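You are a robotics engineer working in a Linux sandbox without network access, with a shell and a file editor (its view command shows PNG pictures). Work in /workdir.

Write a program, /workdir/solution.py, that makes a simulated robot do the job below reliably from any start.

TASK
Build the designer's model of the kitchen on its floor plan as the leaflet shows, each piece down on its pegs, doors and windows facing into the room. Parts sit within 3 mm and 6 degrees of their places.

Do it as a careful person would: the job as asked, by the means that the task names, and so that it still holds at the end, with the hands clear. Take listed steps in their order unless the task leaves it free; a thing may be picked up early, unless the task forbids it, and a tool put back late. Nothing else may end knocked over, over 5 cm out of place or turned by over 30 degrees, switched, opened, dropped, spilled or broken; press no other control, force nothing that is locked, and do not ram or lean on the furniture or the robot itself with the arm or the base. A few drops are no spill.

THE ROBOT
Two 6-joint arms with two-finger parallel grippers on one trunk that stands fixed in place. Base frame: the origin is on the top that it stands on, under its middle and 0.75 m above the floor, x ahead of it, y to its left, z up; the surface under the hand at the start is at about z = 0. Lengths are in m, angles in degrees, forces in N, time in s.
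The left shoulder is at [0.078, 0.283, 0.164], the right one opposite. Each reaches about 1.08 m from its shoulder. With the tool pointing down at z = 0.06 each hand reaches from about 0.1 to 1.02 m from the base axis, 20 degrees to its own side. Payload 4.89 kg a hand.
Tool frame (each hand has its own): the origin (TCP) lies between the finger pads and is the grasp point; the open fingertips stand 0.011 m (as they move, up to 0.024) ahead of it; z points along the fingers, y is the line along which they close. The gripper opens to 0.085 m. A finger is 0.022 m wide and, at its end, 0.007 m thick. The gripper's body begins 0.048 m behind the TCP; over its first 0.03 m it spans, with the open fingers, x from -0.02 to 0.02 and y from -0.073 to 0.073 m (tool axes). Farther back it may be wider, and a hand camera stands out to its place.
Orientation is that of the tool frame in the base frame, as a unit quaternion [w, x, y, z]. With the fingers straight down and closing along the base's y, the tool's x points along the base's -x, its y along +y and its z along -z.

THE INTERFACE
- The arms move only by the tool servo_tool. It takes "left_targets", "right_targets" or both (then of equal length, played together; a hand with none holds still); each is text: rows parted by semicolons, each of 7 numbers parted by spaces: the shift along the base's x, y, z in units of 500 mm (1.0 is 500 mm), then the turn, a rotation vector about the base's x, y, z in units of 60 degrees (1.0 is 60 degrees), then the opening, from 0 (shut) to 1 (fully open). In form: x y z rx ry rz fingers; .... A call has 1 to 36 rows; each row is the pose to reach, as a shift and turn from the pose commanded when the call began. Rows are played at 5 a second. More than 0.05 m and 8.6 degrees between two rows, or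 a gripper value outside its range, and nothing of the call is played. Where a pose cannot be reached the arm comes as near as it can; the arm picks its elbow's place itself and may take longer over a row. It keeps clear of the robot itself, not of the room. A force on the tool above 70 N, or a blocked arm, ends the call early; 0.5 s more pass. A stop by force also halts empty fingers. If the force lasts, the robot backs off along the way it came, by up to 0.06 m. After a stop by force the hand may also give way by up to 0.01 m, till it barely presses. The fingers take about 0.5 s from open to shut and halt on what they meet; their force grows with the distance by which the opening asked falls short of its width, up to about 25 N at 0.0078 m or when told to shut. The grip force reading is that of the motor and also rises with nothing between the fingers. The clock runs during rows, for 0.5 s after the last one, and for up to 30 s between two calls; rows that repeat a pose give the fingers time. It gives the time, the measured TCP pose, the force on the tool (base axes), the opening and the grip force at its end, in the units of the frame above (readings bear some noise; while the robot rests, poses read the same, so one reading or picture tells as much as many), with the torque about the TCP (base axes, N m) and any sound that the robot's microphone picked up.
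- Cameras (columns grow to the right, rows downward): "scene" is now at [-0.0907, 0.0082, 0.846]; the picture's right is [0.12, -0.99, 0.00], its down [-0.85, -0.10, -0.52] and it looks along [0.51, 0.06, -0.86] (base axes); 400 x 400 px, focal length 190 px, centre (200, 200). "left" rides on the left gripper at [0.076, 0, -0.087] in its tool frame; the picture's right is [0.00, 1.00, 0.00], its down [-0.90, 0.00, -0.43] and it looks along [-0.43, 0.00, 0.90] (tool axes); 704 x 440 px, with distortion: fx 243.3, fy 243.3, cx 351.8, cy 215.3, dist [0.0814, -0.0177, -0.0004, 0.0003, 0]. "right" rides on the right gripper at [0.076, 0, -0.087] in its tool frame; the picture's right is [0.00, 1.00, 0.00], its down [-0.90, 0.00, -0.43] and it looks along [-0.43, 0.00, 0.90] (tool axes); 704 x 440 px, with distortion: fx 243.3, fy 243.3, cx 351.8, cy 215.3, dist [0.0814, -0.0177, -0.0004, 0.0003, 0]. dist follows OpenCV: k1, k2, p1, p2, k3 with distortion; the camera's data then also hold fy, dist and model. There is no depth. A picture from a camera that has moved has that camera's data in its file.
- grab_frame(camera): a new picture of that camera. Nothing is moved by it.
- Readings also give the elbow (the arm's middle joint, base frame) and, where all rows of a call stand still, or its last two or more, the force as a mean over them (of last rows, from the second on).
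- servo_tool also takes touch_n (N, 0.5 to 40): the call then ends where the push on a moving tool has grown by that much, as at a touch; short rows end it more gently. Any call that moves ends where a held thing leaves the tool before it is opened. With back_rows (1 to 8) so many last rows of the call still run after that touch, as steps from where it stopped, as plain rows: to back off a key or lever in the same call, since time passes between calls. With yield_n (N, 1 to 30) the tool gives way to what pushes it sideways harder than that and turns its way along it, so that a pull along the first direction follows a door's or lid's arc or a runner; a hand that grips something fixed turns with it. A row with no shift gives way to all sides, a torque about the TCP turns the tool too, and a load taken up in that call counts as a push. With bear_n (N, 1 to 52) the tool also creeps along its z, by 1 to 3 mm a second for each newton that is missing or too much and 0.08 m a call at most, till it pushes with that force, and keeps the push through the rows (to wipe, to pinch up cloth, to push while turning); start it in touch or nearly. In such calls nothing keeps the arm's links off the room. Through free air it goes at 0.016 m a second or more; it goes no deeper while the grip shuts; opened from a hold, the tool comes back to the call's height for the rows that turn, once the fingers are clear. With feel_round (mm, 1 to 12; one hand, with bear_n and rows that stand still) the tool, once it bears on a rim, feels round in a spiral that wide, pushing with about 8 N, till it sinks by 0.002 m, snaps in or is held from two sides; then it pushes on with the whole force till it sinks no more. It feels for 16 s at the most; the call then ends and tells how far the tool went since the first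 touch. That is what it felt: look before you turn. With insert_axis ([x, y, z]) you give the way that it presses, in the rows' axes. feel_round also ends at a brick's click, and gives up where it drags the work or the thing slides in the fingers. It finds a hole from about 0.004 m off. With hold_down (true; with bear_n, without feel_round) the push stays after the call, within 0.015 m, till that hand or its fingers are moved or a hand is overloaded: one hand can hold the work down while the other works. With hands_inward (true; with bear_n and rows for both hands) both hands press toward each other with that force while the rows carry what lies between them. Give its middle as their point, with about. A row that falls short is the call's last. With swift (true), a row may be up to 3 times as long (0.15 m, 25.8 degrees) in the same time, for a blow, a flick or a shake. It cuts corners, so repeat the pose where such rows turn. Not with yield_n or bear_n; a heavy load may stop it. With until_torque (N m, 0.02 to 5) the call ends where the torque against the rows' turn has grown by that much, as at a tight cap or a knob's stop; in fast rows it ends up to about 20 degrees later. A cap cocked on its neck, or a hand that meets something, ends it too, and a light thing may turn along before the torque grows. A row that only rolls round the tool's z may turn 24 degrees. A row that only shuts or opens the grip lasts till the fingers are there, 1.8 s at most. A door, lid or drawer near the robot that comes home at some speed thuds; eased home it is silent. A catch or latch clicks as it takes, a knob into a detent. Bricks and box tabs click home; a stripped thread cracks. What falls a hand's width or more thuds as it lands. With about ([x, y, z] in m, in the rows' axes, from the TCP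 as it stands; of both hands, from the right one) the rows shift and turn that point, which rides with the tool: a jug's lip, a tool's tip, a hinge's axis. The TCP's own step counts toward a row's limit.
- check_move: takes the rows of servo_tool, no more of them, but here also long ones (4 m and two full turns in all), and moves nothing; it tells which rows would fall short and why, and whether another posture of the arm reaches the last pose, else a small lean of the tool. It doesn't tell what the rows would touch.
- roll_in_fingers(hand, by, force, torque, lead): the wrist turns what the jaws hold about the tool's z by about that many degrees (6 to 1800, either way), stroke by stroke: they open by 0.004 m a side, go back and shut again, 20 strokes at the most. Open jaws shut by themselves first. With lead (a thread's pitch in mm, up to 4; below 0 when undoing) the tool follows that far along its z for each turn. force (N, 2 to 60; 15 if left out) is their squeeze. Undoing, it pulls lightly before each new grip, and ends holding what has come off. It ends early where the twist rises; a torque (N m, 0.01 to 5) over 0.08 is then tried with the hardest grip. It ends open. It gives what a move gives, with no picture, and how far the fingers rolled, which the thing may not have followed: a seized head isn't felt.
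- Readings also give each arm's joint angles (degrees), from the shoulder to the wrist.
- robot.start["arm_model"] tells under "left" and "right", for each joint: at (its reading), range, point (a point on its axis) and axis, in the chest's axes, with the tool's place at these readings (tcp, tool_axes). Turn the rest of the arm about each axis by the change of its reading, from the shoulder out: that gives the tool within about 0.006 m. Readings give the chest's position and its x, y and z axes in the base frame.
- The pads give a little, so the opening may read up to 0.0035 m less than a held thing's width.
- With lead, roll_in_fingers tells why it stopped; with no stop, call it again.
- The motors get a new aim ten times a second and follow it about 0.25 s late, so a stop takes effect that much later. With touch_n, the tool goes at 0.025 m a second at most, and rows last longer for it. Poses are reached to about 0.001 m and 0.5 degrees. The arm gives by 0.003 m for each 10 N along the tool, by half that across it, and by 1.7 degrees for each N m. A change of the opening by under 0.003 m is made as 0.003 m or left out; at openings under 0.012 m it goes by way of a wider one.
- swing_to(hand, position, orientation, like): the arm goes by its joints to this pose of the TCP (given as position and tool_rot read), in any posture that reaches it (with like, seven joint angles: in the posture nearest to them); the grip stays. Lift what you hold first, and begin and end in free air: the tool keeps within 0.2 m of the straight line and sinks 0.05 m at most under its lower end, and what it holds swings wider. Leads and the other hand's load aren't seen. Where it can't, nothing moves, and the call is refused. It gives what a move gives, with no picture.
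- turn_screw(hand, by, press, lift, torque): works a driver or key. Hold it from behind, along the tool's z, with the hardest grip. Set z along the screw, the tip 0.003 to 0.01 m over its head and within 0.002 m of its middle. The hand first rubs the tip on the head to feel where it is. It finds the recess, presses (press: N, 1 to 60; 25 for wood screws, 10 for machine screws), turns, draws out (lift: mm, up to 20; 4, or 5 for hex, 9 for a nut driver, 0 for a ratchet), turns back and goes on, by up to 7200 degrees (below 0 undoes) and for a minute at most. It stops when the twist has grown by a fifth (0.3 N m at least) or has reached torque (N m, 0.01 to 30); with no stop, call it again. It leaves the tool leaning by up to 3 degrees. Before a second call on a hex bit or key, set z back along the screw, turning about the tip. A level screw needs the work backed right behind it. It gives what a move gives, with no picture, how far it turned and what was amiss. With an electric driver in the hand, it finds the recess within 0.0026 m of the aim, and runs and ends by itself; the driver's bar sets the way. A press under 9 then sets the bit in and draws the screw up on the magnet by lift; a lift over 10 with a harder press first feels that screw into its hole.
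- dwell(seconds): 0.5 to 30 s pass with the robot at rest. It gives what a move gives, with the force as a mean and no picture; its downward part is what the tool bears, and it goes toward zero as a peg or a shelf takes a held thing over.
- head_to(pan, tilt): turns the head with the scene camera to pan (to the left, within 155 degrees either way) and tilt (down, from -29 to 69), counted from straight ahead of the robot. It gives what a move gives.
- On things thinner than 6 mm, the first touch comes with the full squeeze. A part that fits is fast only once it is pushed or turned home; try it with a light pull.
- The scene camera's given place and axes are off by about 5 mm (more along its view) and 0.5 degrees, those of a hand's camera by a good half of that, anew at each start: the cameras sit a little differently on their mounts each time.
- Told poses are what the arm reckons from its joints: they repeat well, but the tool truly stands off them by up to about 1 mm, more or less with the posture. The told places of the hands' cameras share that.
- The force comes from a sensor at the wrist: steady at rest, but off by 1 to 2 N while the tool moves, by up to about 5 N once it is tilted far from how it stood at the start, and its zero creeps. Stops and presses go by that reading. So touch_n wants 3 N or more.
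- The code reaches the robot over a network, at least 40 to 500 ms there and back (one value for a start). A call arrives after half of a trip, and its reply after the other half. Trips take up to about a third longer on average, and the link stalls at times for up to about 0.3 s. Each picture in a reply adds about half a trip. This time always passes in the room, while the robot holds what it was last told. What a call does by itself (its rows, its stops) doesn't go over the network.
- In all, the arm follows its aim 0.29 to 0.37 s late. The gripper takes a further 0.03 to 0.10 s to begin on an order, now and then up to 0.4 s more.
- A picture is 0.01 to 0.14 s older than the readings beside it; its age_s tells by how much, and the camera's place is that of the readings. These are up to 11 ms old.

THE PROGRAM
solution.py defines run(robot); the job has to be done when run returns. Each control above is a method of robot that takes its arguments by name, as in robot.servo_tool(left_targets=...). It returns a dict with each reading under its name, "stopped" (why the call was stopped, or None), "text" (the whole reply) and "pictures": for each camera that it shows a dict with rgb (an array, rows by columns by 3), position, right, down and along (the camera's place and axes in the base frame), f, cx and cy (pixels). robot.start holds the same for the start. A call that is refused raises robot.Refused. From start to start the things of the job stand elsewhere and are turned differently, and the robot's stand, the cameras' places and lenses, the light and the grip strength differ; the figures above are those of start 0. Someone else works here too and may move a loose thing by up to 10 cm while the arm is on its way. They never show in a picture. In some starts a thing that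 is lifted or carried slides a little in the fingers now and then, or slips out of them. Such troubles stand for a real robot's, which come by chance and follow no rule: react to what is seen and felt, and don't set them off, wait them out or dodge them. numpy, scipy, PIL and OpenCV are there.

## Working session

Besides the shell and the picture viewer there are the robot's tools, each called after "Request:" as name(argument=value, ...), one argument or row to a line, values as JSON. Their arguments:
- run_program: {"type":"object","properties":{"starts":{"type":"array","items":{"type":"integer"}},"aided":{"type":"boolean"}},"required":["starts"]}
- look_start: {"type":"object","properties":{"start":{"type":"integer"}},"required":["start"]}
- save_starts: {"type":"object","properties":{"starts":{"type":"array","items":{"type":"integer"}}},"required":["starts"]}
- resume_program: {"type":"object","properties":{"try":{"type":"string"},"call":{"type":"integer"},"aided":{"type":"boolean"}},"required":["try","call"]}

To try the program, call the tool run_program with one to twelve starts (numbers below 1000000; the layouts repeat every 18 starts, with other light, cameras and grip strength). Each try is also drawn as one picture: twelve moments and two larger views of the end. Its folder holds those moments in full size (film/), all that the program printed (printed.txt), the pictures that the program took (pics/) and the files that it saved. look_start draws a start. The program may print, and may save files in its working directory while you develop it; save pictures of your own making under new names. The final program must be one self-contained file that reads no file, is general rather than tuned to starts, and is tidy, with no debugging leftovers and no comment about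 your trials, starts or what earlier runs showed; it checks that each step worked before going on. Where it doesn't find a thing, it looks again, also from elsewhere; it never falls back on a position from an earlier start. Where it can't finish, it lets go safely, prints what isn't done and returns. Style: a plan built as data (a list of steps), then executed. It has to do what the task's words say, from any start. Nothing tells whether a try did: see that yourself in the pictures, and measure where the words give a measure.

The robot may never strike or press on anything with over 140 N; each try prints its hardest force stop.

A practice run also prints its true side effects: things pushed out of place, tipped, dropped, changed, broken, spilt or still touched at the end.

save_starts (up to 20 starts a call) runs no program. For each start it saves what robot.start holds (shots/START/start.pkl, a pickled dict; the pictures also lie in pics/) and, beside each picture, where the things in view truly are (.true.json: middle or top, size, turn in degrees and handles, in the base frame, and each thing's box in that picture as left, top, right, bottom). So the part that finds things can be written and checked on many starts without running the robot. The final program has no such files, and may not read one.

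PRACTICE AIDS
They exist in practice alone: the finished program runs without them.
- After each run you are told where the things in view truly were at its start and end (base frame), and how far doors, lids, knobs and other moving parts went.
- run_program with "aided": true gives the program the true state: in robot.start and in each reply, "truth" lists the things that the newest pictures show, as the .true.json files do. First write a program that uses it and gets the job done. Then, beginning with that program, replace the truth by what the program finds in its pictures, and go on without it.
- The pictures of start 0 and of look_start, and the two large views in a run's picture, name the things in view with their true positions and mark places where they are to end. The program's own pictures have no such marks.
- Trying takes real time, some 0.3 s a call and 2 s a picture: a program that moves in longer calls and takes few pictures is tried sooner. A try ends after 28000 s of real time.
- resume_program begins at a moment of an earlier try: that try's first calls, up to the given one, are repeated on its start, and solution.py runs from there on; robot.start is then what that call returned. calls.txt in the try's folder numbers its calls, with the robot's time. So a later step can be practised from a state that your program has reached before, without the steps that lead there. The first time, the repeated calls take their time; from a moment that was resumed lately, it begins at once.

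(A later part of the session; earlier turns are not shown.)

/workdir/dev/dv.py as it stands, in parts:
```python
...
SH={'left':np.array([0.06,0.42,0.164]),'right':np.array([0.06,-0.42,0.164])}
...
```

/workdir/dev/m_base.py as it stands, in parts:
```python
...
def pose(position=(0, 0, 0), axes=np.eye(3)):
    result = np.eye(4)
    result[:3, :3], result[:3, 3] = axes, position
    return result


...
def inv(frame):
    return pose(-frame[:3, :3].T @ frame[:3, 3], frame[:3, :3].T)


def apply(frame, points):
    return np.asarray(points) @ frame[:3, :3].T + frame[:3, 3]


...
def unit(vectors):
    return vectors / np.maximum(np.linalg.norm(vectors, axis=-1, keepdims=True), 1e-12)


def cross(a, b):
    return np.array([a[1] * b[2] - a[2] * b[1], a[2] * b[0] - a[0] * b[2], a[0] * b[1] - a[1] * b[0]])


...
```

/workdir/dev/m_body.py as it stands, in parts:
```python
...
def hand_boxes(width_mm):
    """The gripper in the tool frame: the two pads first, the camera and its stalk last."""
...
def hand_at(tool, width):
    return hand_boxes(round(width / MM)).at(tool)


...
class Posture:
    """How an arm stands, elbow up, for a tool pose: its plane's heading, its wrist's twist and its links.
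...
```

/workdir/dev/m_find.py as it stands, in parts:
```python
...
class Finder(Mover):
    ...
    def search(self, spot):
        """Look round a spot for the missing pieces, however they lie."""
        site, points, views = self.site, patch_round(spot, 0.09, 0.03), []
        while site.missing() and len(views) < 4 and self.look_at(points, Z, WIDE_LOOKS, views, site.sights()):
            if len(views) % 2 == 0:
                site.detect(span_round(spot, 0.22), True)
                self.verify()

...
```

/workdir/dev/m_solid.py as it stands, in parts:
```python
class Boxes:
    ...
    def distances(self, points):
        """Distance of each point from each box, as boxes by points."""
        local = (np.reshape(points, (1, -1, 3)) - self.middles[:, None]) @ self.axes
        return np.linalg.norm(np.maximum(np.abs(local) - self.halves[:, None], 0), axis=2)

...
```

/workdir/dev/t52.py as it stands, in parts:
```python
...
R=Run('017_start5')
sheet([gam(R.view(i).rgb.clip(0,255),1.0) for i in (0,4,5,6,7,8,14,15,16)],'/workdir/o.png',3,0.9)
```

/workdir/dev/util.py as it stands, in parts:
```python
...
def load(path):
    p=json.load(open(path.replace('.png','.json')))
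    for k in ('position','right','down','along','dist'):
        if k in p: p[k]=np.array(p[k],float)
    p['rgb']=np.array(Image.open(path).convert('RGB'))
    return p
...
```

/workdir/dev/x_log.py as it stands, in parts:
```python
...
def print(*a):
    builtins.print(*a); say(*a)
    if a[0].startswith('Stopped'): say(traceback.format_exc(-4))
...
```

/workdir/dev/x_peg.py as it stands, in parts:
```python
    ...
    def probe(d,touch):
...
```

```bash
cd /workdir && cat dev/m_work.py; cat dev/x_log.py dev/rp.py dev/brief.sh dev/show.sh
```

```text
# ----------------------------------------------------------------------------
# Carrying out the plan
# ----------------------------------------------------------------------------

TRIES, GOOD_GRIP = 14, 0.55


class Builder(Handler):
    def mend(self):
        """After a trouble: note what has dropped, empty the hands, lift them clear and find what has moved."""
        site = self.site
        for arm in self.arms:
            if arm.dropped:
                piece = Piece(arm.load.piece.kind, arm.tool @ arm.load.hold, tumbled=True)
                arm.load = None
                site.lose(piece)
            self.rise(arm)
        if self.holder:
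            self.send_off(self.holder)
            self.put_aside(self.holder)
        if site.floor_lost:
            site.find_floor(self.look_over_plate())
        self.check([])
        if site.lost:
            self.find_pieces()

    @property
    def holder(self):
        return next((arm for arm in self.arms if arm.load), None)

    def plan_step(self, piece, step):
        """The best transfer of an upright piece to a step's place, or None; and the merit of its grip."""
        goals = [self.site.floor @ step.pose @ flat_pose(0, 0, 0, yaw) for yaw in step.kind.free_turns]
        transfer = self.plan(piece, grips_for(step.kind, tuple(Z)), goals, self.site.floor[:3, 3])
        return transfer, transfer.grip.merit(step.kind, (piece.pose, transfer.goal)) if transfer else -np.inf

    def fetch(self, step):
        """Take the piece for a step, or first move it to where it can be gripped better, or another off the plate."""
        site, kind = self.site, step.kind
        for _ in range(2):
            if (kind not in [piece.kind for piece in site.loose] or not all(piece.sure for piece in site.loose)
                    or site.missing() and not site.built):
                self.find_pieces()
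        pieces = [piece for piece in site.loose if piece.kind is kind or site.on_plate(piece.middle)]
        if not any(piece.kind is kind for piece in pieces):
            raise GivingUp(f"the {kind.name} can't be found")
        piece = min(pieces, key=lambda piece: (piece.kind is kind, np.linalg.norm(piece.middle - site.floor[:3, 3])))
        self.face(piece)
        transfer, merit = self.plan_step(piece, step) if piece.kind is kind and piece.up[2] > 0 else (None, 0)
        if transfer and (kind.racked or piece in self.restaged or piece.faced and (
                merit > GOOD_GRIP or merit > self.plan_step(Piece(kind, transfer.goal), step)[1] - 0.2)):
            self.pick(piece, transfer)
        elif self.restage(piece):
            self.restaged.append(piece)
        elif transfer:
            self.pick(piece, transfer)
        else:
            self.shunned = []
            site.doubt(piece)
            raise Trouble(f"the {piece.kind.name} can't be taken")

    def stands(self, step, views):
        """Whether a step's piece is down on its pegs, as far as views, and more of them if need be, can tell."""
        site, kind, views = self.site, step.kind, list(views)
        others = model_outline(tuple(done for done in site.built if done is not step)).solid.at(site.floor)
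        place = site.floor @ step.pose
        points, normals = face_points(kind, place, (X, Y, Z, -X, -Y))
        for looks_left in 3, 2, 1, 0:
            fit = fit_pose(kind.outline, views, place, np.repeat([2 * MM, 1.5], 3), (5, 3, 2, 1.5), others, kind.middle)
            if fit.merit > FAINT_SHARE and is_seated(kind, fit.pose, place):
                return True
            if looks_left and self.look_at(points, normals, NEAR_LOOKS, views, others + site.leaflet):
                site.register(views[-1], Boxes(), False)
        return fit.count < 25

    def check(self, views):
        """Open the suspected steps again whose pieces have left their places; what bears a piece hasn't."""
        site = self.site
        for step in site.built:
            site.suspects |= {step for suspect in site.suspects if step.rests_on(suspect)}
        for step in reversed(site.built):
            if step in site.suspects and not any(done.rests_on(step) for done in site.built) and not self.stands(step, views):
                print(f"The {step.kind.name} isn't down on its pegs.")
                site.built = tuple(done for done in site.built if done is not step)
                site.lose(Piece(step.kind, site.floor @ step.pose @ pose(PEG * MM * Z), tumbled=True))
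                views = []
        site.suspects = set()

    def place(self, arm, step):
        """Seat the load, let go of it and see that it stays."""
        site = self.site
        self.seat(arm, step)
        self.let_go(arm)
        site.built += (step,)
        site.suspects.add(step)
        self.shunned, self.restaged, arm.barred, arm.other.barred = [], [], [], []
        self.rise(arm)
        view = arm.look()
        site.register(view, Boxes(), True)
        self.check([view])

    def inspect(self):
        """Look the whole model over."""
        site, views = self.site, self.look_over_plate()
        for view in views:
            site.register(view, Boxes(), view is views[0])
        site.suspects = set(site.built)
        self.check(views)

    def ordered(self, plan):
        """The steps in the leaflet's order; of one number, those last whose pieces will stand in a shoulder's sweep."""
        def hinders(step):
            solid = step.kind.solid.at(self.site.floor @ step.pose)
            return solid.distances([arm.shoulder for arm in self.arms]).min() < SHOULDER_SWEEP

        return sorted(plan, key=lambda step: (step.number, hinders(step)))

    def advance(self, steps):
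        """Mend what is amiss, then work on the first open step; returns whether the whole model stands."""
        self.mend()
        step = next((step for step in steps if step not in self.site.built), None)
        if step is None:
            self.inspect()
            return len(self.site.built) == len(steps)
        self.fetch(step)
        if self.holder:
            self.place(self.holder, step)
        return False

    def carry_out(self, plan):
        steps, tries = self.ordered(plan), collections.Counter()
        while tries[len(self.site.built)] < TRIES:
            tries[len(self.site.built)] += 1
            try:
                if self.advance(steps):
                    return
            except (Trouble, self.robot.Refused) as trouble:
                print(f"Trouble: {trouble}.")
        raise GivingUp("the troubles can't be mended")

    def finish(self):
        """Put down what a hand still holds, and take both hands away."""
        for arm in self.arms:
            with contextlib.suppress(Trouble, self.robot.Refused):
                if arm.load and not arm.dropped:
                    self.put_aside(arm)
            with contextlib.suppress(Trouble, self.robot.Refused):
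                if arm.load and not arm.dropped:
                    arm.play(arm.between(arm.aim, shifted(arm.aim, -arm.aim[2, 3] * Z), 3 * MM, 1), touch_n=3)
            with contextlib.suppress(Trouble, self.robot.Refused):
                if arm.load:
                    self.let_go(arm)
                self.rise(arm)
        for arm in self.arms:
            with contextlib.suppress(Trouble, self.robot.Refused):
                self.send_off(arm)


def run(robot):
    builder = Builder(robot)
    try:
        builder.survey()
        builder.carry_out(PLAN)
    except Exception as reason:
        print(f"Stopped: {reason}.")
    if builder.site:
        builder.finish()
    undone = [step.kind.name for step in PLAN if not builder.site or step not in builder.site.built]
    print(f"Not in place: {', '.join(undone)}." if undone else "The kitchen is built.")


# ---- development log (not part of the final program) ----
import pickle, time, traceback
LOG, STATE = [], dict(pics=0, t=0.0, truth=None, b=None, step=None)
import builtins
TRACE = open('trace.txt', 'w')
def say(*a): builtins.print('%5.0f' % STATE['t'], *a, flush=True, file=TRACE)
def print(*a):
    builtins.print(*a); say(*a)
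    if a[0].startswith('Stopped'): say(traceback.format_exc(-4))
def r1(v, k=1): return str(np.round(np.asarray(v, float), k).tolist()).replace(' ', '')
def slim(a): return {k: v for k, v in a.reading.items() if k not in ('pictures', 'text', 'truth', 'arm_model')}
def snap(b):
    s = b.site
    return dict(pic=STATE['pics'], t=STATE['t'], floor=s.floor, leaflet=vars(s.leaflet), racks=vars(s.bare_racks), built=[PLAN.index(st) for st in s.built],
        step=STATE['step'] and PLAN.index(STATE['step']), suspects=[PLAN.index(st) for st in s.suspects], loose=[{**vars(p), 'kind': p.kind.name} for p in s.loose], lost=[{**vars(p), 'kind': p.kind.name} for p in s.lost],
        views=[v.number for v in s.views],
        arms={a.side: dict(reading=slim(a), aim=a.aim, mount=a.mount, opening=a.opening,
            load=a.load and dict(name=a.load.piece.kind.name, hold=a.load.hold, grip=vars(a.load.transfer.grip), goal=a.load.transfer.goal, release=a.load.transfer.release)) for a in b.arms})
class Spy:
    def __init__(s, robot): s._r = robot; s.start = robot.start; s.Refused = robot.Refused
    def __getattr__(s, name):
        f = getattr(s._r, name)
        def g(**k):
            r = f(**k); STATE['t'] = r.get('time', STATE['t'])
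            if name == 'grab_frame':
                STATE['pics'] += 1; STATE['truth'] = r.get('truth')
                LOG.append(('pic', k['camera'], r.get('truth'), {a.side: (slim(a), a.mount) for a in STATE['b'].arms}))
            if STATE['t'] > 3800: raise SystemError('too long')
            if r.get('stopped'): say('STOPPED', r['stopped'][:120])
            t = r.get('text', '')
            for w in ('thud', 'click', 'crack', 'sound'):
                if w in t: say('SOUND', t[max(0, t.index(w) - 40):t.index(w) + 60].replace('\n', ' ')); break
            return r
        return g
def wrap_method(cls, name, before=None, after=None, log=True):
    f = getattr(cls, name)
    def g(self, *a, **k):
        b = STATE['b']
        if log and b and b.site is not None: LOG.append((name, snap(b), [getattr(x, 'side', None) or getattr(getattr(x, 'kind', None), 'name', None) or getattr(x, 'number', None) or (x if isinstance(x, (bool, np.bool_, np.ndarray)) else None) for x in a]))
        if before: before(self, *a, **k)
        r = f(self, *a, **k)
        if after: after(self, r, *a, **k)
        return r
    setattr(cls, name, g)
_fit_pose = fit_pose
FITS = []
def fit_pose(*a, **k):
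    r = _fit_pose(*a, **k); FITS.append(r); del FITS[:-60]; return r
_calibrate = calibrate
def calibrate(*a):
    r = _calibrate(*a); say('calibrate %.2f' % r[2], r1(r[1][:3] / MM), r1(r[1][3:], 2)); return r
def fs(f): return '%.2f/%.2f/%d' % (f.share, f.even_share, f.count)
def true_of(kind, near):
    tt = [t for t in STATE['truth'] or [] if t['name'].endswith(kind.name)]
    return min(tt, key=lambda t: np.linalg.norm(t['centre'][:2] - near[:2])) if tt else None
def terr(kind, frame):
    c = apply(frame, (kind.solid.corners().reshape(-1, 3).max(0) + kind.solid.corners().reshape(-1, 3).min(0)) / 2); t = true_of(kind, c)
    return t and r1((t['centre'] - c) / MM) + ' %.0f' % wrap(t['yaw'] - yaw_of(frame))
def _looked(a, v): v.number = STATE['pics'] - 1
def _pick(b, p, t):
    g = t.grip
    say('PICK', p.kind.name, t.arm.side, r1(p.middle, 2), 'w%.0f o%.0f' % (g.width / MM, t.opening / MM), 'contact', r1(g.contact / MM, 0), 'lean %.0f' % np.linalg.norm(t.arm.yaw_and_lean(t.tool_at(p))[1]), 'merit %.2f' % g.merit(p.kind, (p.pose, t.goal)))
def _approached(b, r, p, t): say('  over %.2f' % p.share, 'true-est', terr(p.kind, p.pose))
def _picked(b, r, p, t):
    a = t.arm; LOG.append(('lifted', snap(b), [a.side]))
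def slid_by(a, hold):
    g = a.load.transfer.grip; sl = pose(-g.contact) @ g.tool @ hold @ pose(g.contact)
    return r1(sl[:3, 3] / MM) + r1(rotvec_of(sl))
def off(frame, place):
    d = inv(place) @ frame
    return r1(d[:3, 3] / MM) + r1(rotvec_of(d @ flat_pose(0, 0, 0, -30 * round(yaw_of(d) / 30))))
def _sight(b, *a): FITS.clear()
def _sighted(b, seen, a, w, e=None):
    fit = [f for f in FITS if f.pose is seen][0]
    k = a.load.piece.kind; n = 2 if w else 1
    sd = max(np.sqrt(np.linalg.eigvalsh((J @ fit.covariance @ J.T)[:2, :2]).max()) for h in k.hole_points for J in [np.c_[np.eye(3), np.radians(np.cross(np.eye(3), h - a.load.transfer.grip.contact)).T]])
    say('  sight' + '+' * bool(e) + '*' * bool(w), ' '.join('%.2f' % f.share for f in FITS[:n]), fs(FITS[n]), *(['SLID', fs(fit)] if fit is not FITS[n] else []), 'at', off(fit.pose, b.site.floor @ STATE['step'].pose),
        'slid', slid_by(a, a.load.hold), 'sd%.1f' % (sd / MM), 'true', terr(k, a.tool @ inv(a.load.transfer.grip.tool)))
def _push(b, a, home): STATE['f'] = a.force; STATE['pushing'] = []
def _played(a, r, *x, **k):
    if STATE.get('pushing') is not None: STATE['pushing'].append(r1(a.force - STATE['f']) + ' %.1f' % ((a.tool[2, 3] - a.aim[2, 3]) / MM))
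def _pushed(b, r, a, home): say('  push', r, *STATE['pushing']); STATE['pushing'] = None
def _stands(b, *a): STATE['n'] = STATE['pics']
def _stood(b, r, st, v):
    f = FITS[-1]
    if len(v) < 2 or not r or f.merit < 0.7: say('  stands', st.kind.name, r, fs(f), off(f.pose, b.site.floor @ st.pose), 'looks', STATE['pics'] - STATE['n'], 'true', terr(st.kind, b.site.floor @ st.pose))
def _surveyed(b, r): say('survey', r1(b.site.floor[:2, 3], 3), r1(yaw_of(b.site.floor)), 'missing', [k.name for k in b.site.missing()], [(p.kind.name[:5], int(p.share * 100)) for p in b.site.loose if not p.sure])
def _detected(s, r, span, lying):
    if lying: say('detect', r1(span, 2), 'missing', [k.name for k in s.missing()], [(p.kind.name[:5], int(p.share * 100), r1(p.middle, 3), r1(p.up, 0)) for p in s.loose[-2:] + s.doubtful[:2]])
def _examine(b, p): STATE['was'] = p.share
def _examined(b, r, p): say('examine', p.kind.name, p.sure, '%.2f -> %.2f' % (STATE['was'], p.share), r1(p.middle, 2), 'true-est', terr(p.kind, p.pose))
def _face(b, p): STATE['n'] = STATE['pics']
def _faced(b, r, p):
    if STATE['pics'] > STATE['n']: say('face', p.kind.name, p.faced, 'looks', STATE['pics'] - STATE['n'])
wrap_method(Arm, 'look', None, _looked, False)
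wrap_method(Arm, 'play', None, _played, False)
wrap_method(Site, 'detect', None, _detected)
wrap_method(Site, 'note')
wrap_method(Builder, 'approach', None, _approached)
wrap_method(Builder, 'pick', _pick, _picked)
wrap_method(Builder, 'plan')
wrap_method(Builder, 'sight_load', _sight, _sighted)
wrap_method(Builder, 'push', _push, _pushed)
wrap_method(Builder, 'stands', _stands, _stood)
wrap_method(Builder, 'survey', lambda b: STATE.update(b=b), _surveyed)
wrap_method(Builder, 'examine', _examine, _examined)
wrap_method(Builder, 'face', _face, _faced)
wrap_method(Builder, 'mend')
wrap_method(Builder, 'set_down', lambda b, a, g: say('  set down', r1(g[:3, 3], 2)))
wrap_method(Builder, 'watch', None, lambda b, r, a, g, e: r or say('  watch', r))
def _fetch(b, st):
    STATE['step'] = st; pickle.dump(LOG, open('log.pkl', 'wb'))
wrap_method(Builder, 'fetch', _fetch, None, False)
wrap_method(Builder, 'put_aside')
wrap_method(Builder, 'check', lambda b, v: (len(b.site.suspects) > len(v) and len(v) < 2) and say('  suspects', [s.kind.name for s in b.site.suspects]), None, False)
_run = run
def run(robot):
    t0 = time.process_time()
    try:
        _run(Spy(robot))
    except Exception:
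        print(traceback.format_exc())
    finally:
        pickle.dump(LOG, open('log.pkl', 'wb')); say('end cpu', round(time.process_time() - t0), 'pics', STATE['pics'])
from dv import *
import util
KD={st.kind.name:st.kind for st in PLAN}
def r1(v,k=1): return np.round(np.asarray(v,float),k).tolist()
FIXED=pickle.load(open('/workdir/dev/mounts.pkl','rb'))
class Run:
    def __init__(s,name):
        s.dir=glob.glob(f'/workdir/runs/{name}')[0]; s.log=pickle.load(open(s.dir+'/log.pkl','rb'))
        s.files=sorted([f for f in glob.glob(s.dir+'/pics/*.png') if not os.path.basename(f).startswith('000')],key=lambda f:int(os.path.basename(f).split('_')[0]))
        s.pics=[e for e in s.log if e[0]=='pic']; s.start=pickle.load(open('/workdir/shots/0/start.pkl','rb')); s.next=0
    class Refused(Exception): pass
    def grab_frame(s,camera):
        f=s.files[s.next]; assert camera in f,(f,camera); s.next+=1; return dict(pictures={camera:util.load(f)})
    def events(s,*names): return [e for e in s.log if e[0] in names]
    def view(s,i,mounts=None):
        _,cam,truth,arms=s.pics[i]; b=Builder(s); keep=s.next; s.next=i
        for a in b.arms: a.reading,a.mount=arms[a.side]; a.mount=s.mounts()[a.side] if mounts is None else mounts[a.side]
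        v=[a for a in b.arms if a.side==cam][0].look(); v.number=i; v.side=cam; v.tool=tool_of(arms[cam][0],cam); s.next=keep
        return v
    def mounts(s): return FIXED.get(os.path.basename(s.dir)) or {k:v[1] for k,v in s.pics[-1][3].items()}
    def truth(s,i): return s.pics[i][2]
    def at(s,t,*names): return min(s.events(*names),key=lambda e:abs(e[1]['t']-t))
    def restore(s,e,views=True):
        d=e[1]; b=Builder(s); s.next=d['pic']; site=b.site=Site(d['floor'],np.eye(4),[s.view(i) for i in d['views']] if views else [])
        site.leaflet=Boxes(**d['leaflet']); site.bare_racks=Boxes(**d['racks']); site.built=tuple(PLAN[i] for i in d['built'])
        def mk(p): return Piece(**{k:(KD[v] if k=='kind' else v) for k,v in p.items() if k in Piece.__dataclass_fields__})
        site.loose=[mk(p) for p in d['loose']]; site.lost=[mk(p) for p in d['lost']]
        for a in b.arms:
            x=d['arms'][a.side]; a.reading,a.aim,a.mount,a.opening=x['reading'],x['aim'],x['mount'],x['opening']
            if x['load']:
                l=x['load']; a.load=Load(Piece(KD[l['name']],np.eye(4)),Transfer(a,Grip(**{'shallow':0,**l['grip']}),np.eye(4),l['goal'],0,l['release'],None),l['hold'])
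        b.by={a.side:a for a in b.arms}; b.step=d['step'] is not None and PLAN[d['step']]
        return b
def overlay(v,items,centre,half=90,sc=4,g=1.0):
    c=np.clip(v.project(centre[None])[0].astype(int),half,np.array(v.rgb.shape[1::-1])-half); x0,y0=c-half
    im=cv2.resize(gam(v.rgb[y0:y0+2*half,x0:x0+2*half].clip(0,255),g),None,fx=sc,fy=sc,interpolation=cv2.INTER_CUBIC)
    for pts,col in items:
        for p in v.project(pts):
            q=np.round((p-[x0,y0]+0.5)*sc-0.5).astype(int)
            if 0<=q[0]<im.shape[1] and 0<=q[1]<im.shape[0]: im[q[1]:q[1]+2,q[0]:q[0]+2]=col
    return im
def seen_pts(outline,v,frame,others): return apply(frame,outline.points[outline.seen(v,frame,others)])
#!/bin/bash
# usage: brief.sh run...: the notable lines of trace.txt
for r in "$@"; do echo "== $r"; grep -v "sight\|push True\|stands.*True\|over \|PICK\|calibrate\|face .*True\|force on the tool changed\|watch False\|SOUND\|left the tool" /workdir/runs/$r/trace.txt | awk '$0!=p{print substr($0,1,140)} {p=$0}' | head -${N:-40}; done
#!/bin/bash
# usage: show.sh run_dir [from_time] [lines]: trace.txt without repeats
awk -v T=${2:-0} '{ if ($1+0>0) t=$1+0; if (t>=T && $0!=p) print substr($0,1,200); p=$0 }' /workdir/runs/$1/trace.txt | head -${3:-100}
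```

```bash
cd /workdir && cat dev/x_probe.py; cat dev/t99.py; cat dev/dv.py dev/ed.py; cat dev/dry.py; python - <<'E'
import pickle
d=pickle.load(open('runs/028_start22/probe.pkl','rb'))
print(len(d)); print(d[0][2][:600])
E
```

```text
import pickle, re
def run(robot):
    b = Builder(robot); a, l = b.arms
    rng = np.random.default_rng(1); out = []; good = 0
    while good < 800 and len(out) < 1600:
        lt = tool_pose((rng.uniform(0.35, 0.8), rng.uniform(0.0, 0.3), rng.uniform(0.01, 0.1)), rng.uniform(-120, 60), np.r_[rng.uniform(-35, 35, 2), 0]); lp = l.posture(lt)
        if lp.slack < 0.02: continue
        m = lp.moving; target = m.middles[rng.integers(len(m.middles))]
        for _ in range(40):
            d = unit(rng.normal(size=3) + (0, -0.4, 0.3)); yaw = rng.uniform(-180, 180); lean = turn(rng.uniform(0, 360) * Z) @ X * rng.uniform(0, 85)
            fat = Balls(m.middles, m.radii + 0.045)
            s = next((s for s in np.arange(0.05, 0.25, 0.01) if fat.gap(hand_at(tool_pose(target + s * d, yaw, lean), 0.085)) > 0), None)
            if s is None: continue
            poses = [tool_pose(target + r * d, yaw, lean) for r in np.linspace(s, s - 0.085, 33)]
            p0, p1 = a.posture(poses[0]), a.posture(poses[20])
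            if min(p0.slack, p1.slack, a.posture(poses[-1]).slack) < 0.02 or max(abs(p0.twist), abs(p1.twist)) > 150 or max(p0.heading, p1.heading) > 62: continue
            if p1.moving.gap(lp.links) < 0.06 or p1.moving.gap(hand_at(lt, 0.085)) < 0.05 or hand_at(poses[24], 0.085).gap(hand_at(lt, 0.085)) < 0.01: continue
            if (p1.foot + p1.upper).gap(p1.outer) < 0.05: continue
            rows = [tool_pose((0.4, -0.4, 0.35), 0), tool_pose(poses[0][:3, 3] + 0.1 * d + 0.06 * Z, yaw, lean)] + poses
            try: t = robot.check_move(**a.targets(rows), **l.targets([l.aim] + [lt] * 34))['text']
            except robot.Refused as e: t = 'REFUSED ' + str(e)
            out.append((lt, rows, t)); k = re.search(r'right hand would fall short[^(]*\(row (\d+)', t); good += bool(k and int(k[1]) > 3)
            break
    pickle.dump(out, open('probe.pkl', 'wb'))
    print(good, len(out))
    for o in out[:3]: print(o[2][-150:])
from dv import *
from scipy.optimize import least_squares
np.set_printoptions(suppress=True,linewidth=200)
out,st=pickle.load(open('/workdir/runs/025_start22/probe.pkl','rb'))
class R: start={**pickle.load(open('/workdir/shots/0/start.pkl','rb')),**st}
b=Builder(R); a,l=b.arms; lp=l.posture(l.tool)
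D=[]
for side,why,g,tool in pickle.load(open('/workdir/dev/selfgap.pkl','rb')):
    if g is None: continue
    p=a.posture(tool); h=hand_at(tool,0.085); fe,w=p.fore_end,p.wrist
    H=[h[:4],h[4:12],h[12:-2],h[-2:],tubes((fe-0.02*p.aside,fe+WRIST_ASIDE*p.aside,0.043)),tubes((w-0.13*p.hinge,w,0.043)),tubes((w-0.03*p.along,w+0.08*p.along,0.043))]
    H.append(tubes((p.elbow if side=='left' else 0.3*p.elbow+0.7*fe,fe,0.043)))
    D.append((side,p if side=='right' else lp,H))
names='tips knuck body cam w1 w2 w3 fore'.split()
def gaps(x):
    G=[]
    for side,q,H in D:
        u=unit(q.elbow-q.shoulder); pts=spaced(q.shoulder+x[0]*q.aside+x[1]*u,q.elbow+x[3]*q.aside,0.012)
        cap=Balls(pts,np.full(len(pts),x[2])); col=tubes((q.shoulder*[1,1,0]+0.12*Z,q.shoulder+x[5]*Z,x[4])); base=Balls(np.array([q.shoulder*[1,1,0]+0.036*Z]),np.array([0.101]))
        G.append([[c.gap(h) for h in H] for c in (cap,col,base)])
    return np.array(G)-np.r_[0,0,x[6:]]
r=least_squares(lambda x:gaps(x).min((1,2))*1000,[0.14,0,0.08,0.14,0.08,0.0,0,0,0,0,0,0],loss='soft_l1',x_scale=0.01,diff_step=None,max_nfev=15)
print(r.x.round(4)); G=gaps(r.x).reshape(len(D),-1); k=G.argmin(1)
for j in np.unique(k):
    for side in 'left','right':
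        m=(k==j)&np.array([d[0]==side for d in D])
        if m.any(): print(side,['cap','col','base'][j//8],names[j%8],m.sum(),np.percentile(G[m,j]*1000,[0,10,50,90,100]).round())
import sys,pickle,glob,time,os
sys.path.insert(0,'/workdir/dev')
from util import sheet,gam,Image
MODS=[m for m in ['base','solid','body','view','kit','floor','face','detect','arm','plan','grip','site','move','find','hand','work'] if os.path.exists(f'/workdir/dev/m_{m}.py')]
exec(compile(''.join(open(f'/workdir/dev/m_{m}.py').read() for m in MODS),'sol','exec'),globals())
SH={'left':np.array([0.06,0.42,0.164]),'right':np.array([0.06,-0.42,0.164])}
def tool_of(r,side):
    q=r[side+'_tool_rot']; return pose(r[side+'_position'],Rotation.from_quat([*q[1:],q[0]]).as_matrix())
def survey(s): return pickle.load(open(f'/workdir/runs/{"007" if s<9 else "008"}_start{s}/survey.pkl','rb'))
def mkview(x,mount=np.zeros(6)):
    r=x['r'];side=x['side'];other='left' if side=='right' else 'right'
    cov=[hand_at(tool_of(r,side),r[side+'_width'])[:-2].grown(0.001),hand_at(tool_of(r,other),r[other+'_width'])]+[Posture(SH[k],tool_of(r,k)).links for k in SH]
    v=View(x['pic'],mount,cov); v.side=side; return v
def truth(o):
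    d={}
    for x in o:
        for t in x['truth'] or []: d[(t['name'].replace('model ',''),tuple(t['centre']))]=t
    return d
def draw(v,pts,col=(255,0,0),im=None,sc=2):
    if im is None: im=cv2.resize(v.rgb.astype(np.uint8),None,fx=sc,fy=sc,interpolation=cv2.INTER_CUBIC)
    for p in v.project(pts): 
        q=np.round((p+0.5)*sc-0.5).astype(int)
        if 0<=q[0]<im.shape[1] and 0<=q[1]<im.shape[0]: im[q[1]:q[1]+1+(sc>2),q[0]:q[0]+1+(sc>2)]=col
    return im
def sub(f,a,b,n=1):
    f='/workdir/dev/'+f; s=open(f).read(); assert s.count(a)>=1,(f,a); assert n==0 or s.count(a)==n,(s.count(a),a); open(f,'w').write(s.replace(a,b))
from t8 import *
import t24, traceback, copy
KD={st.kind.name:st.kind for st in PLAN}
def layout(s):
    P=[Piece(KD[p.kind.name],p.pose,faced=True) for p in t24.pieces_of(s)]
    if s==2: P.append(Piece(PANTRY,flat_pose(0.253,0.151,0.0335,-173)@pose((0,0,0),turn(90*Y))@pose(-PANTRY.middle),tumbled=True))
    if s==5: P.append(Piece(PANTRY,flat_pose(0.355,-0.577,0,30)))
    if s==11: P.append(Piece(CROWN,flat_pose(-0.04,-0.299,0,-22)))
    if s==14: P.append(Piece(COUNTER,[flat_pose(*t['centre'][:2],0,t['yaw']) for k,t in truth(survey(s)).items() if 'counter' in k[0]][0]))
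    if s==16:
        p=[q for q in P if q.kind is PATIO_WALL][0].pose; P.append(Piece(WINDOW_WALL,p@pose((0.05,0,0))))
    return P
class Fake:
    class Refused(Exception): pass
    def __init__(s):
        s.start=pickle.load(open('shots/0/start.pkl','rb')); s.r=dict(s.start); s.t=0; s.shut={}
    def servo_tool(s,left_targets=None,right_targets=None,**o):
        side='left' if left_targets else 'right'; rows=np.array([r.split() for r in (left_targets or right_targets).split(';')],float)
        assert len(rows)<=36
        d=np.diff(np.vstack([np.zeros(6),rows[:,:6]]),axis=0); assert np.linalg.norm(d[:,:3],axis=1).max()<=0.1
        R=Rotation.from_rotvec(np.radians(60*np.vstack([np.zeros(3),rows[:,3:6]]))); assert np.degrees((R[1:]*R[:-1].inv()).magnitude()).max()<8.6
        T=tool_of(s.r,side); T=pose(T[:3,3]+rows[-1,:3]*0.5,turn(rows[-1,3:6]*60)@T[:3,:3]); q=Rotation.from_matrix(T[:3,:3]).as_quat()
        s.r=dict(s.r); s.r[side+'_position']=T[:3,3]; s.r[side+'_tool_rot']=[q[3],*q[:3]]; s.r[side+'_width']=max(rows[-1,6]*0.085,s.shut.get(side,0) if rows[-1,6]==0 else 0)
        s.t+=len(rows)/5+0.8; return s.r
class Dummy: pass
def look(self):
    v=Dummy(); v.eye=apply(self.tool,CAMERA_AT); v.camera=None; self.robot.t+=0.5; return v
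Arm.look=look
Site.note=lambda s,v:None
Site.register=lambda s,*a:np.eye(4)
Arm.falls_short=lambda s,e:False
Load.fit=lambda s,v,tool,o:Fit(tool@s.hold,None,np.zeros(99,int),np.ones(99,bool),np.zeros(99,int))
class Dry(Builder):
    def survey(self):
        s=self.s; self.site=site=Site(CAL[s]['F'],CAL[s]['B'],[]); site.loose=layout(s)
        for p in site.loose: p.sure=p.faced=True
        for a in self.arms: a.move(survey_poses(a)[1][-1])
    def face(self,p): p.faced=True
    def examine(self,p): p.sure=True
    def sight_load(self,arm,w): return arm.load.fit([],arm.tool,None).pose
    def stands(self,a,s): return True
    def push(self,a,h): a.move(h); return True
    def watch(self,arm,g,e):
        r=super().watch(arm,g,e); k=arm.load.piece.kind; n=g[:3,:3]@arm.load.across
        ray=e[-1]-apply(g,k.middle) if r else Z
        if not r and k.half.max()>0.02: print('   watch',k.name,r,'broadside %.2f dist %.2f'%(abs(unit(ray)@n),np.linalg.norm(ray)),flush=True)
        return r
    def set_down(self,a,g):
        print('   set down',a.load.piece.kind.name,g[:3,3].round(2)); super().set_down(a,g)
    def pick(self,p,t):
        self.robot.shut[t.arm.side]=t.grip.width; g=t.grip
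        lean=lambda f:np.degrees(np.arccos(np.clip(-(f@g.tool)[2,2],-1,1)))
        m=g.merit(p.kind,(p.pose,t.goal))
        if VERB or m<0.55 and p.kind is not HUTCH_WALL: print('  ',p.kind.name,t.arm.side,'w%.0f o%.0f'%(g.width/MM,t.opening/MM),'contact',(g.contact/MM).round(),'sh %.2f'%g.shallow,'lean %.0f %.0f'%(lean(p.pose),lean(t.goal)),'merit %.2f'%m,'park',[k for k,q in enumerate(t.arm.other.parks) if q is t.park],'shun',len(self.shunned),flush=True)
        super().pick(p,t)
import dv; dv.TRIES=5
VERB='-v' in sys.argv
if __name__=='__main__':
  for s in [int(a) for a in sys.argv[1:] if a!='-v']:
    rb=Fake(); b=Dry(rb); b.s=s; t0=time.time(); print('layout',s,flush=True)
    try:
        b.survey()
        b.carry_out(PLAN); b.finish()
    except (GivingUp,Trouble) as e: print('  FAILED',e)
    print('  cpu',round(time.time()-t0),'robot',round(rb.t),flush=True)
1213
right hand would fall short: row 16, 17, 18, 19, 20, 21, 22, 23, 24, 25, 26, 27, 28, 29, 30, 31, 32, 33, 34, 35 (row 16: the arm would meet the other arm; short by 0.005 m and 0.0 degrees; another posture of the arm reaches the last pose)
```

```bash
cd /workdir && cat > dev/u1.py <<'E'
from dv import *
import re
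np.set_printoptions(suppress=True,linewidth=200)
out=pickle.load(open('/workdir/runs/028_start22/probe.pkl','rb'))
D=[]; why=collections.Counter()
for lt,rows,t in out:
    k=re.search(r'right hand would fall short[^(]*\(row (\d+): ([^;]*); short by ([\d.]+) m and ([\d.]+)',t)
    if not k or 'left hand would' in t: why['x' if k else 'none']+=1; continue
    why[k[2]]+=1
    if int(k[1])<=3 or 'other arm' not in k[2]: continue
    i=int(k[1])-1; tool=pose((rows[i][:3,3]+rows[i-1][:3,3])/2,rows[i][:3,:3])
    D.append((lt,tool))
print(why,len(D)); pickle.dump(D,open('/workdir/dev/contacts.pkl','wb'))
# nearest point on the hand to each segment
def segs(p):
    s,e,a,fe,w=p.shoulder,p.elbow,p.aside,p.fore_end,p.wrist
    return dict(upper=(s+0.137*a,e+0.137*a,0.08),fore=(e+0.007*a,fe+0.007*a,0.06),elb=(e+0.03*a,e+0.10*a,0.06),w1=(fe+0.05*a,fe+0.134*a,0.05),w2=(w-0.08*p.hinge,w,0.05),w3=(w+0.02*p.along,w+0.1*p.along,0.045),col=(s*[1,1,0.7],s,0.087))
R=collections.defaultdict(list)
for lt,tool in D:
    p=Posture(SH['left'],lt); h=hand_at(tool,0.085); best=None
    for n,(a,b,r) in segs(p).items():
        pts=np.linspace(a,b,41); d=h.distances(pts); j,k=np.unravel_index(d.argmin(),d.shape)
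        if best is None or d.min()-r<best[0]:
            loc=(pts[k]-h.middles[j])@h.axes[j]; q=h.middles[j]+h.axes[j]@np.clip(loc,-h.halves[j],h.halves[j])
            best=(d.min()-r,n,k/40,d.min(),unit(q-pts[k])@p.aside,j)
    R[best[1]].append(best[2:])
import matplotlib; matplotlib.use('Agg'); import matplotlib.pyplot as plt
f,ax=plt.subplots(2,4,figsize=(16,8))
for a,(n,v) in zip(ax.flat,R.items()):
    v=np.array(v); a.scatter(v[:,0]+np.random.rand(len(v))*0.02,v[:,1]*1000,c=v[:,2],cmap='coolwarm',vmin=-1,vmax=1,s=14); a.set_title(n); a.grid()
plt.tight_layout(); plt.savefig('/workdir/o.png',dpi=80)
E
python dev/u1.py
```

```text
Counter({'the arm would meet the other arm': 808, 'joint 3 at its end (1 is at the shoulder)': 176, 'none': 127, 'joint 6 at its end (1 is at the shoulder)': 70, "the arm would meet the robot's body": 19, 'x': 12, "the arm can't take that pose from this posture": 1}) 798Traceback (most recent call last):
  File "/workdir/dev/u1.py", line 27, in <module>
    import matplotlib; matplotlib.use('Agg'); import matplotlib.pyplot as plt
    ^^^^^^^^^^^^^^^^^
ModuleNotFoundError: No module named 'matplotlib'
```

```bash
cd /workdir && python - <<'E'
s=open('dev/u1.py').read()
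s=s[:s.index('import matplotlib')]+'''
for n,v in R.items():
    v=np.array(v); print(n,len(v))
    for lo,hi in ((0,0.01),(0.01,0.33),(0.33,0.66),(0.66,0.99),(0.99,1.1)):
        m=(v[:,0]>=lo)&(v[:,0]<hi)
        if m.any(): print('  ',lo,hi,m.sum(),np.percentile(v[m,1]*1000,[0,10,50,90,100]).round(),'aside',np.percentile(v[m,2],[10,50,90]).round(1))
'''
open('dev/u1.py','w').write(s)
E
python dev/u1.py
```

```text
Counter({'the arm would meet the other arm': 808, 'joint 3 at its end (1 is at the shoulder)': 176, 'none': 127, 'joint 6 at its end (1 is at the shoulder)': 70, "the arm would meet the robot's body": 19, 'x': 12, "the arm can't take that pose from this posture": 1}) 798
upper 339
   0 0.01 10 [77. 77. 82. 87. 87.] aside [0.3 0.4 0.8]
   0.01 0.33 48 [44. 49. 77. 83. 87.] aside [0.2 0.8 1. ]
   0.33 0.66 53 [40. 44. 48. 52. 94.] aside [0.3 0.9 1. ]
   0.66 0.99 79 [ 52.  77.  92. 105. 109.] aside [0.3 0.7 1. ]
   0.99 1.1 149 [ 62.  67.  81.  96. 107.] aside [-0.2  0.6  0.9]
w2 196
   0 0.01 17 [37. 37. 39. 40. 41.] aside [0.  0.9 1. ]
   0.01 0.33 38 [32. 37. 38. 52. 61.] aside [0.  0.8 1. ]
   0.33 0.66 35 [36. 37. 40. 55. 59.] aside [0.3 0.8 1. ]
   0.66 0.99 37 [39. 40. 47. 62. 63.] aside [0.2 0.8 1. ]
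   0.99 1.1 69 [36. 39. 49. 62. 63.] aside [-0.2  0.5  0.9]
w1 118
   0.01 0.33 1 [39. 39. 39. 39. 39.] aside [-0. -0. -0.]
   0.33 0.66 3 [45. 47. 54. 54. 54.] aside [-0.  0.  0.]
   0.66 0.99 17 [38. 39. 47. 61. 65.] aside [-0.  0.  0.]
   0.99 1.1 97 [36. 39. 45. 61. 64.] aside [0.1 0.5 1. ]
fore 124
   0.01 0.33 13 [39. 42. 56. 65. 66.] aside [0.  0.5 0.9]
   0.33 0.66 75 [37. 39. 40. 41. 53.] aside [0.  0.7 1. ]
   0.66 0.99 34 [39. 40. 47. 59. 69.] aside [0.1 0.8 1. ]
   0.99 1.1 2 [61. 61. 61. 62. 62.] aside [-0.1 -0.   0.1]
w3 16
   0.01 0.33 10 [37. 37. 38. 40. 40.] aside [0.6 0.9 1. ]
   0.33 0.66 5 [37. 38. 39. 44. 47.] aside [0.7 0.8 0.9]
   0.66 0.99 1 [40. 40. 40. 40. 40.] aside [1. 1. 1.]
elb 4
   0.01 0.33 2 [63. 63. 66. 68. 69.] aside [-0. -0.  0.]
   0.33 0.66 2 [60. 60. 63. 66. 66.] aside [0. 0. 0.]
col 1
   0.66 0.99 1 [76. 76. 76. 76. 76.] aside [-0.7 -0.7 -0.7]
```

```bash
cd /workdir && cat > dev/u2.py <<'E'
from dv import *
D=pickle.load(open('/workdir/dev/contacts.pkl','rb'))
hb=hand_boxes(85)
P=np.vstack([m+ (np.array(list(itertools.product(*[np.linspace(-1,1,max(2,int(2*x/0.004)+1)) for x in h])))*h)@a.T for m,a,h in zip(hb.middles,hb.axes,hb.halves)])
def frames(p):
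    u=unit(p.elbow-p.shoulder); f=unit(p.fore_end-p.elbow); a=p.aside
    return dict(upper=pose(p.shoulder,np.c_[u,a,np.cross(u,a)]),fore=pose(p.elbow,np.c_[f,a,np.cross(f,a)]),w1=pose(p.fore_end,np.c_[p.hinge,a,np.cross(p.hinge,a)]),w2=pose(p.wrist,np.c_[p.along,p.hinge,np.cross(p.along,p.hinge)]))
S=1100
ims={(n,k):np.zeros((400,720),np.uint8) for n in ('upper','fore','w1','w2') for k in (0,1)}
C=dict(upper=0.137,fore=0.007,w1=0.134,w2=0)
for lt,tool in D:
    p=Posture(SH['left'],lt)
    for n,F in frames(p).items():
        q=apply(inv(F)@tool,P)-[0,C[n],0]
        for k in 0,1:
            r=q[np.abs(q[:,2-k])<0.006]; x=((r[:,0]+0.12)*S).astype(int); y=(200-r[:,1+k]*S).astype(int); m=(x>=0)&(x<720)&(y>=0)&(y<400)
            ims[n,k][y[m],x[m]]=255
rows=[]
for n in ('upper','fore','w1','w2'):
    r=[]
    for k in 0,1:
        im=cv2.cvtColor(cv2.dilate(ims[n,k],np.ones((2,2))),cv2.COLOR_GRAY2BGR)
        for g in np.arange(-0.1,0.55,0.05): im[:,int((g+0.12)*S)]=(0,0,255) if abs(g)<1e-6 else (0,110,0)
        for g in np.arange(-0.15,0.16,0.05): im[int(200-g*S)]=(0,0,255) if abs(g)<1e-6 else (0,110,0)
        r.append(im[:,:720 if n in('upper','fore') else 360])
    rows.append(np.hstack(r))
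cv2.imwrite('/workdir/o.png',np.vstack([rows[0],rows[1],np.hstack(rows[2:])]))
E
sed -i 's/np.arange(-0.1,0.55,0.05)/np.arange(-0.1,0.52,0.05)/' dev/u2.py; python dev/u2.py
```

```text
(no output)
```

View /workdir/o.png

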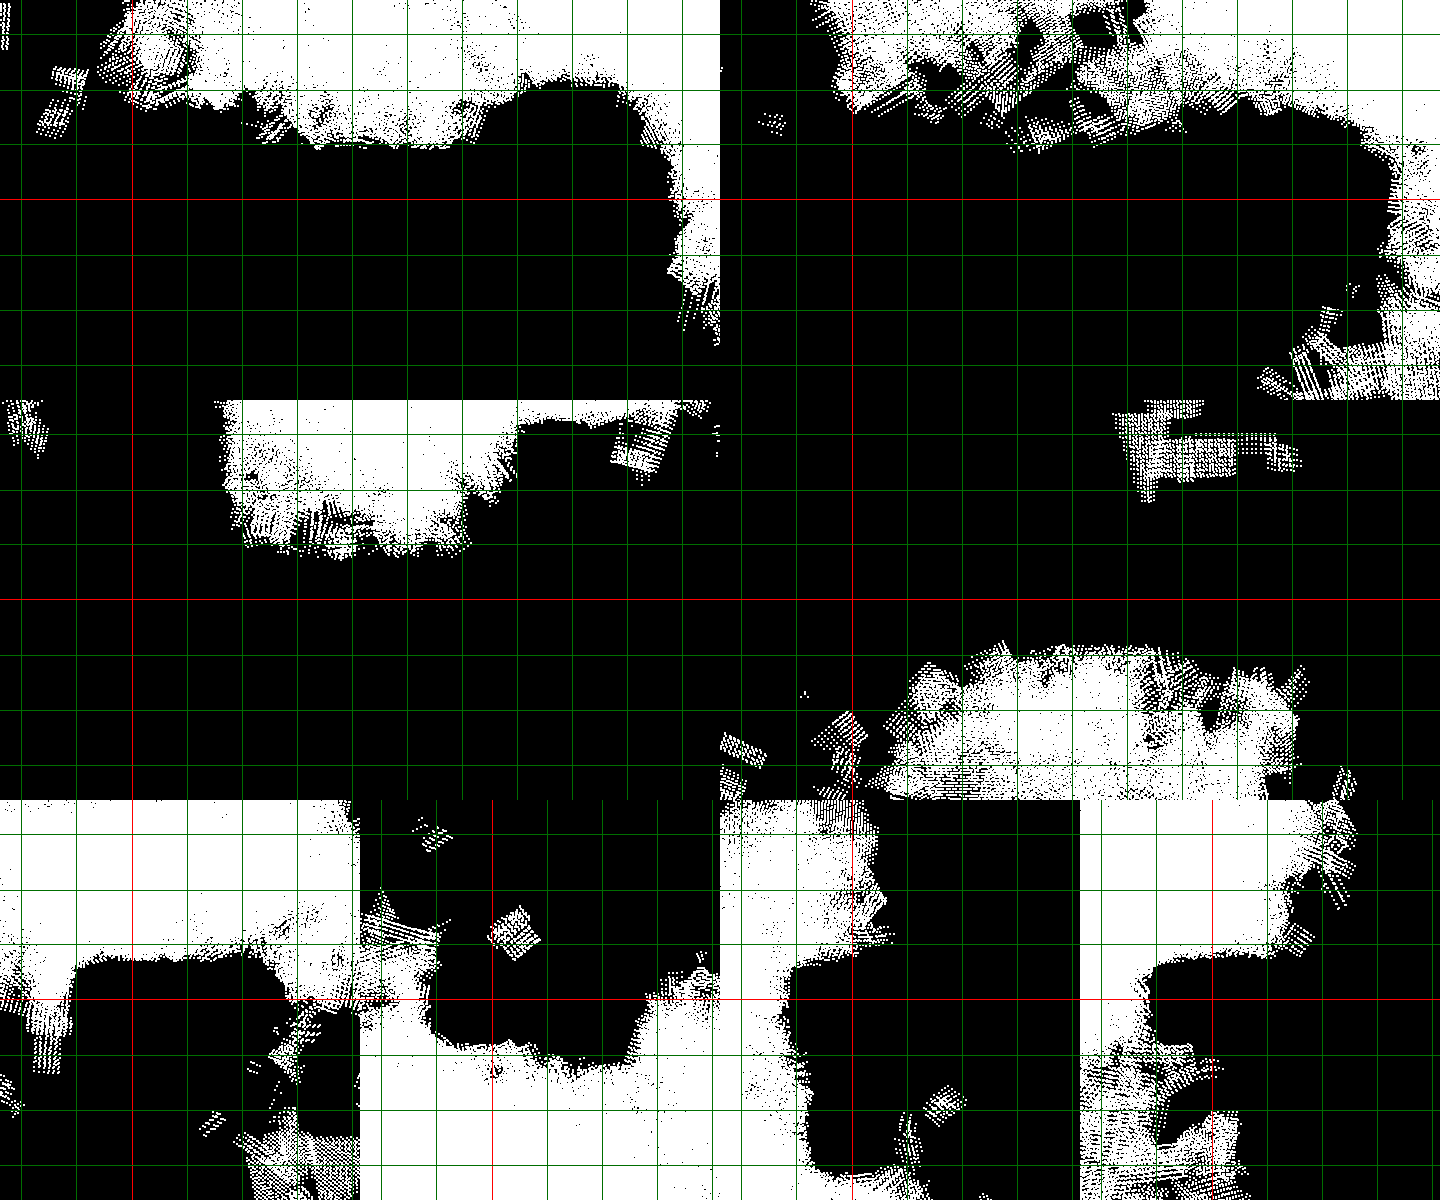

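```bash
cd /workdir && cat > dev/u3.py <<'E'
from dv import *
from scipy.optimize import least_squares
np.set_printoptions(suppress=True,linewidth=200)
D=pickle.load(open('/workdir/dev/contacts.pkl','rb'))
def frames(p):
    u=unit(p.elbow-p.shoulder); f=unit(p.fore_end-p.elbow); a=p.aside
    return dict(upper=pose(p.shoulder,np.c_[u,a,np.cross(u,a)]),fore=pose(p.elbow,np.c_[f,a,np.cross(f,a)]),w1=pose(p.fore_end,np.c_[p.hinge,a,np.cross(p.hinge,a)]),w2=pose(p.wrist,np.c_[p.along,p.hinge,np.cross(p.along,p.hinge)]))
caps=[('upper',[0.0,0.137,0.06,0.137,0.082]),('upper',[0.1,0.137,0.3,0.137,0.046]),('upper',[0.395,0.16,0.42,0.10,0.082]),
('fore',[0.0,0.02,0.07,0.007,0.064]),('fore',[0.1,0.007,0.3,0.007,0.04]),('fore',[0.36,0.007,0.39,0.03,0.06]),
('w1',[-0.01,0.125,0.02,0.125,0.045]),('w1',[0.0,0.05,0.0,0.125,0.045]),('w2',[-0.02,-0.0,0.02,0,0.04]),('w2',[0,-0.05,0.0,0,0.04]),('w2',[0.03,0,0.08,0,0.038])]
H={}
for n in 'upper','fore','w1','w2':
    hs=[hand_at(inv(frames(Posture(SH['left'],lt))[n])@tool,0.085) for lt,tool in D]
    H[n]=(np.array([h.middles for h in hs]),np.array([h.axes for h in hs]),hs[0].halves)
def gap(n,x,sel=slice(None)):
    pts=np.linspace([x[0],x[1],0],[x[2],x[3],0],25); m,a,h=H[n]; m,a=m[sel],a[sel]
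    loc=(pts[None,None]-m[:,:,None])@a
    return np.linalg.norm(np.maximum(np.abs(loc)-h[None,:,None],0),axis=3).min((1,2))-x[4]
caps=[(n,np.array(x)) for n,x in caps]
for it in range(12):
    G=np.array([gap(n,x) for n,x in caps]); k=G.argmin(0)
    for j,(n,x) in enumerate(caps):
        sel=k==j; pen=(G[j]<0.01)&~sel
        if sel.sum()<3: continue
        r=least_squares(lambda y:np.r_[gap(n,y,sel),np.minimum(gap(n,y,pen),0),(y-x)*0.1]*1000,x,loss='soft_l1',f_scale=2,x_scale=0.01,max_nfev=6)
        caps[j]=(n,r.x)
G=np.array([gap(n,x) for n,x in caps]); k=G.argmin(0)
for j,(n,x) in enumerate(caps): print(n,(x*1000).round(),(k==j).sum(),np.percentile(G[j,k==j]*1000,[0,10,50,90,100]).round() if (k==j).any() else '')
E
time python dev/u3.py
```

```text
upper [-12. 132.  50. 143.  80.] 59 [-6. -3. -0.  3. 89.]
upper [107. 138. 300. 140.  46.] 48 [-6. -2.  0.  2.  6.]
upper [395. 164. 411. 116.  82.] 232 [-9. -3.  0.  2.  6.]
fore [-11.  25.  67.   5.  65.] 18 [-8. -1.  0.  1.  3.]
fore [ 84.   4. 315.   7.  40.] 82 [-3. -1.  0.  1.  2.]
fore [332.  -4. 408.   7.  60.] 24 [-5. -1. -0.  1.  2.]
w1 [-25. 132.  16. 132.  41.] 153 [-9. -3.  0.  2.  5.]
w1 [ 13.  52.  -7. 122.  39.] 5 [-1. -1.  0.  1.  1.]
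w2 [-26.  -3.  28.  -3.  40.] 137 [-8. -3. -0.  3.  5.]
w2 [ -1. -54.  -3.  -4.  38.] 32 [-3. -2.  0.  2.  3.]
w2 [31. -2. 78. -0. 38.] 8 [-1. -1. -0.  1.  2.]
real	0m11.852s
user	0m11.045s
sys	0m0.996s
```

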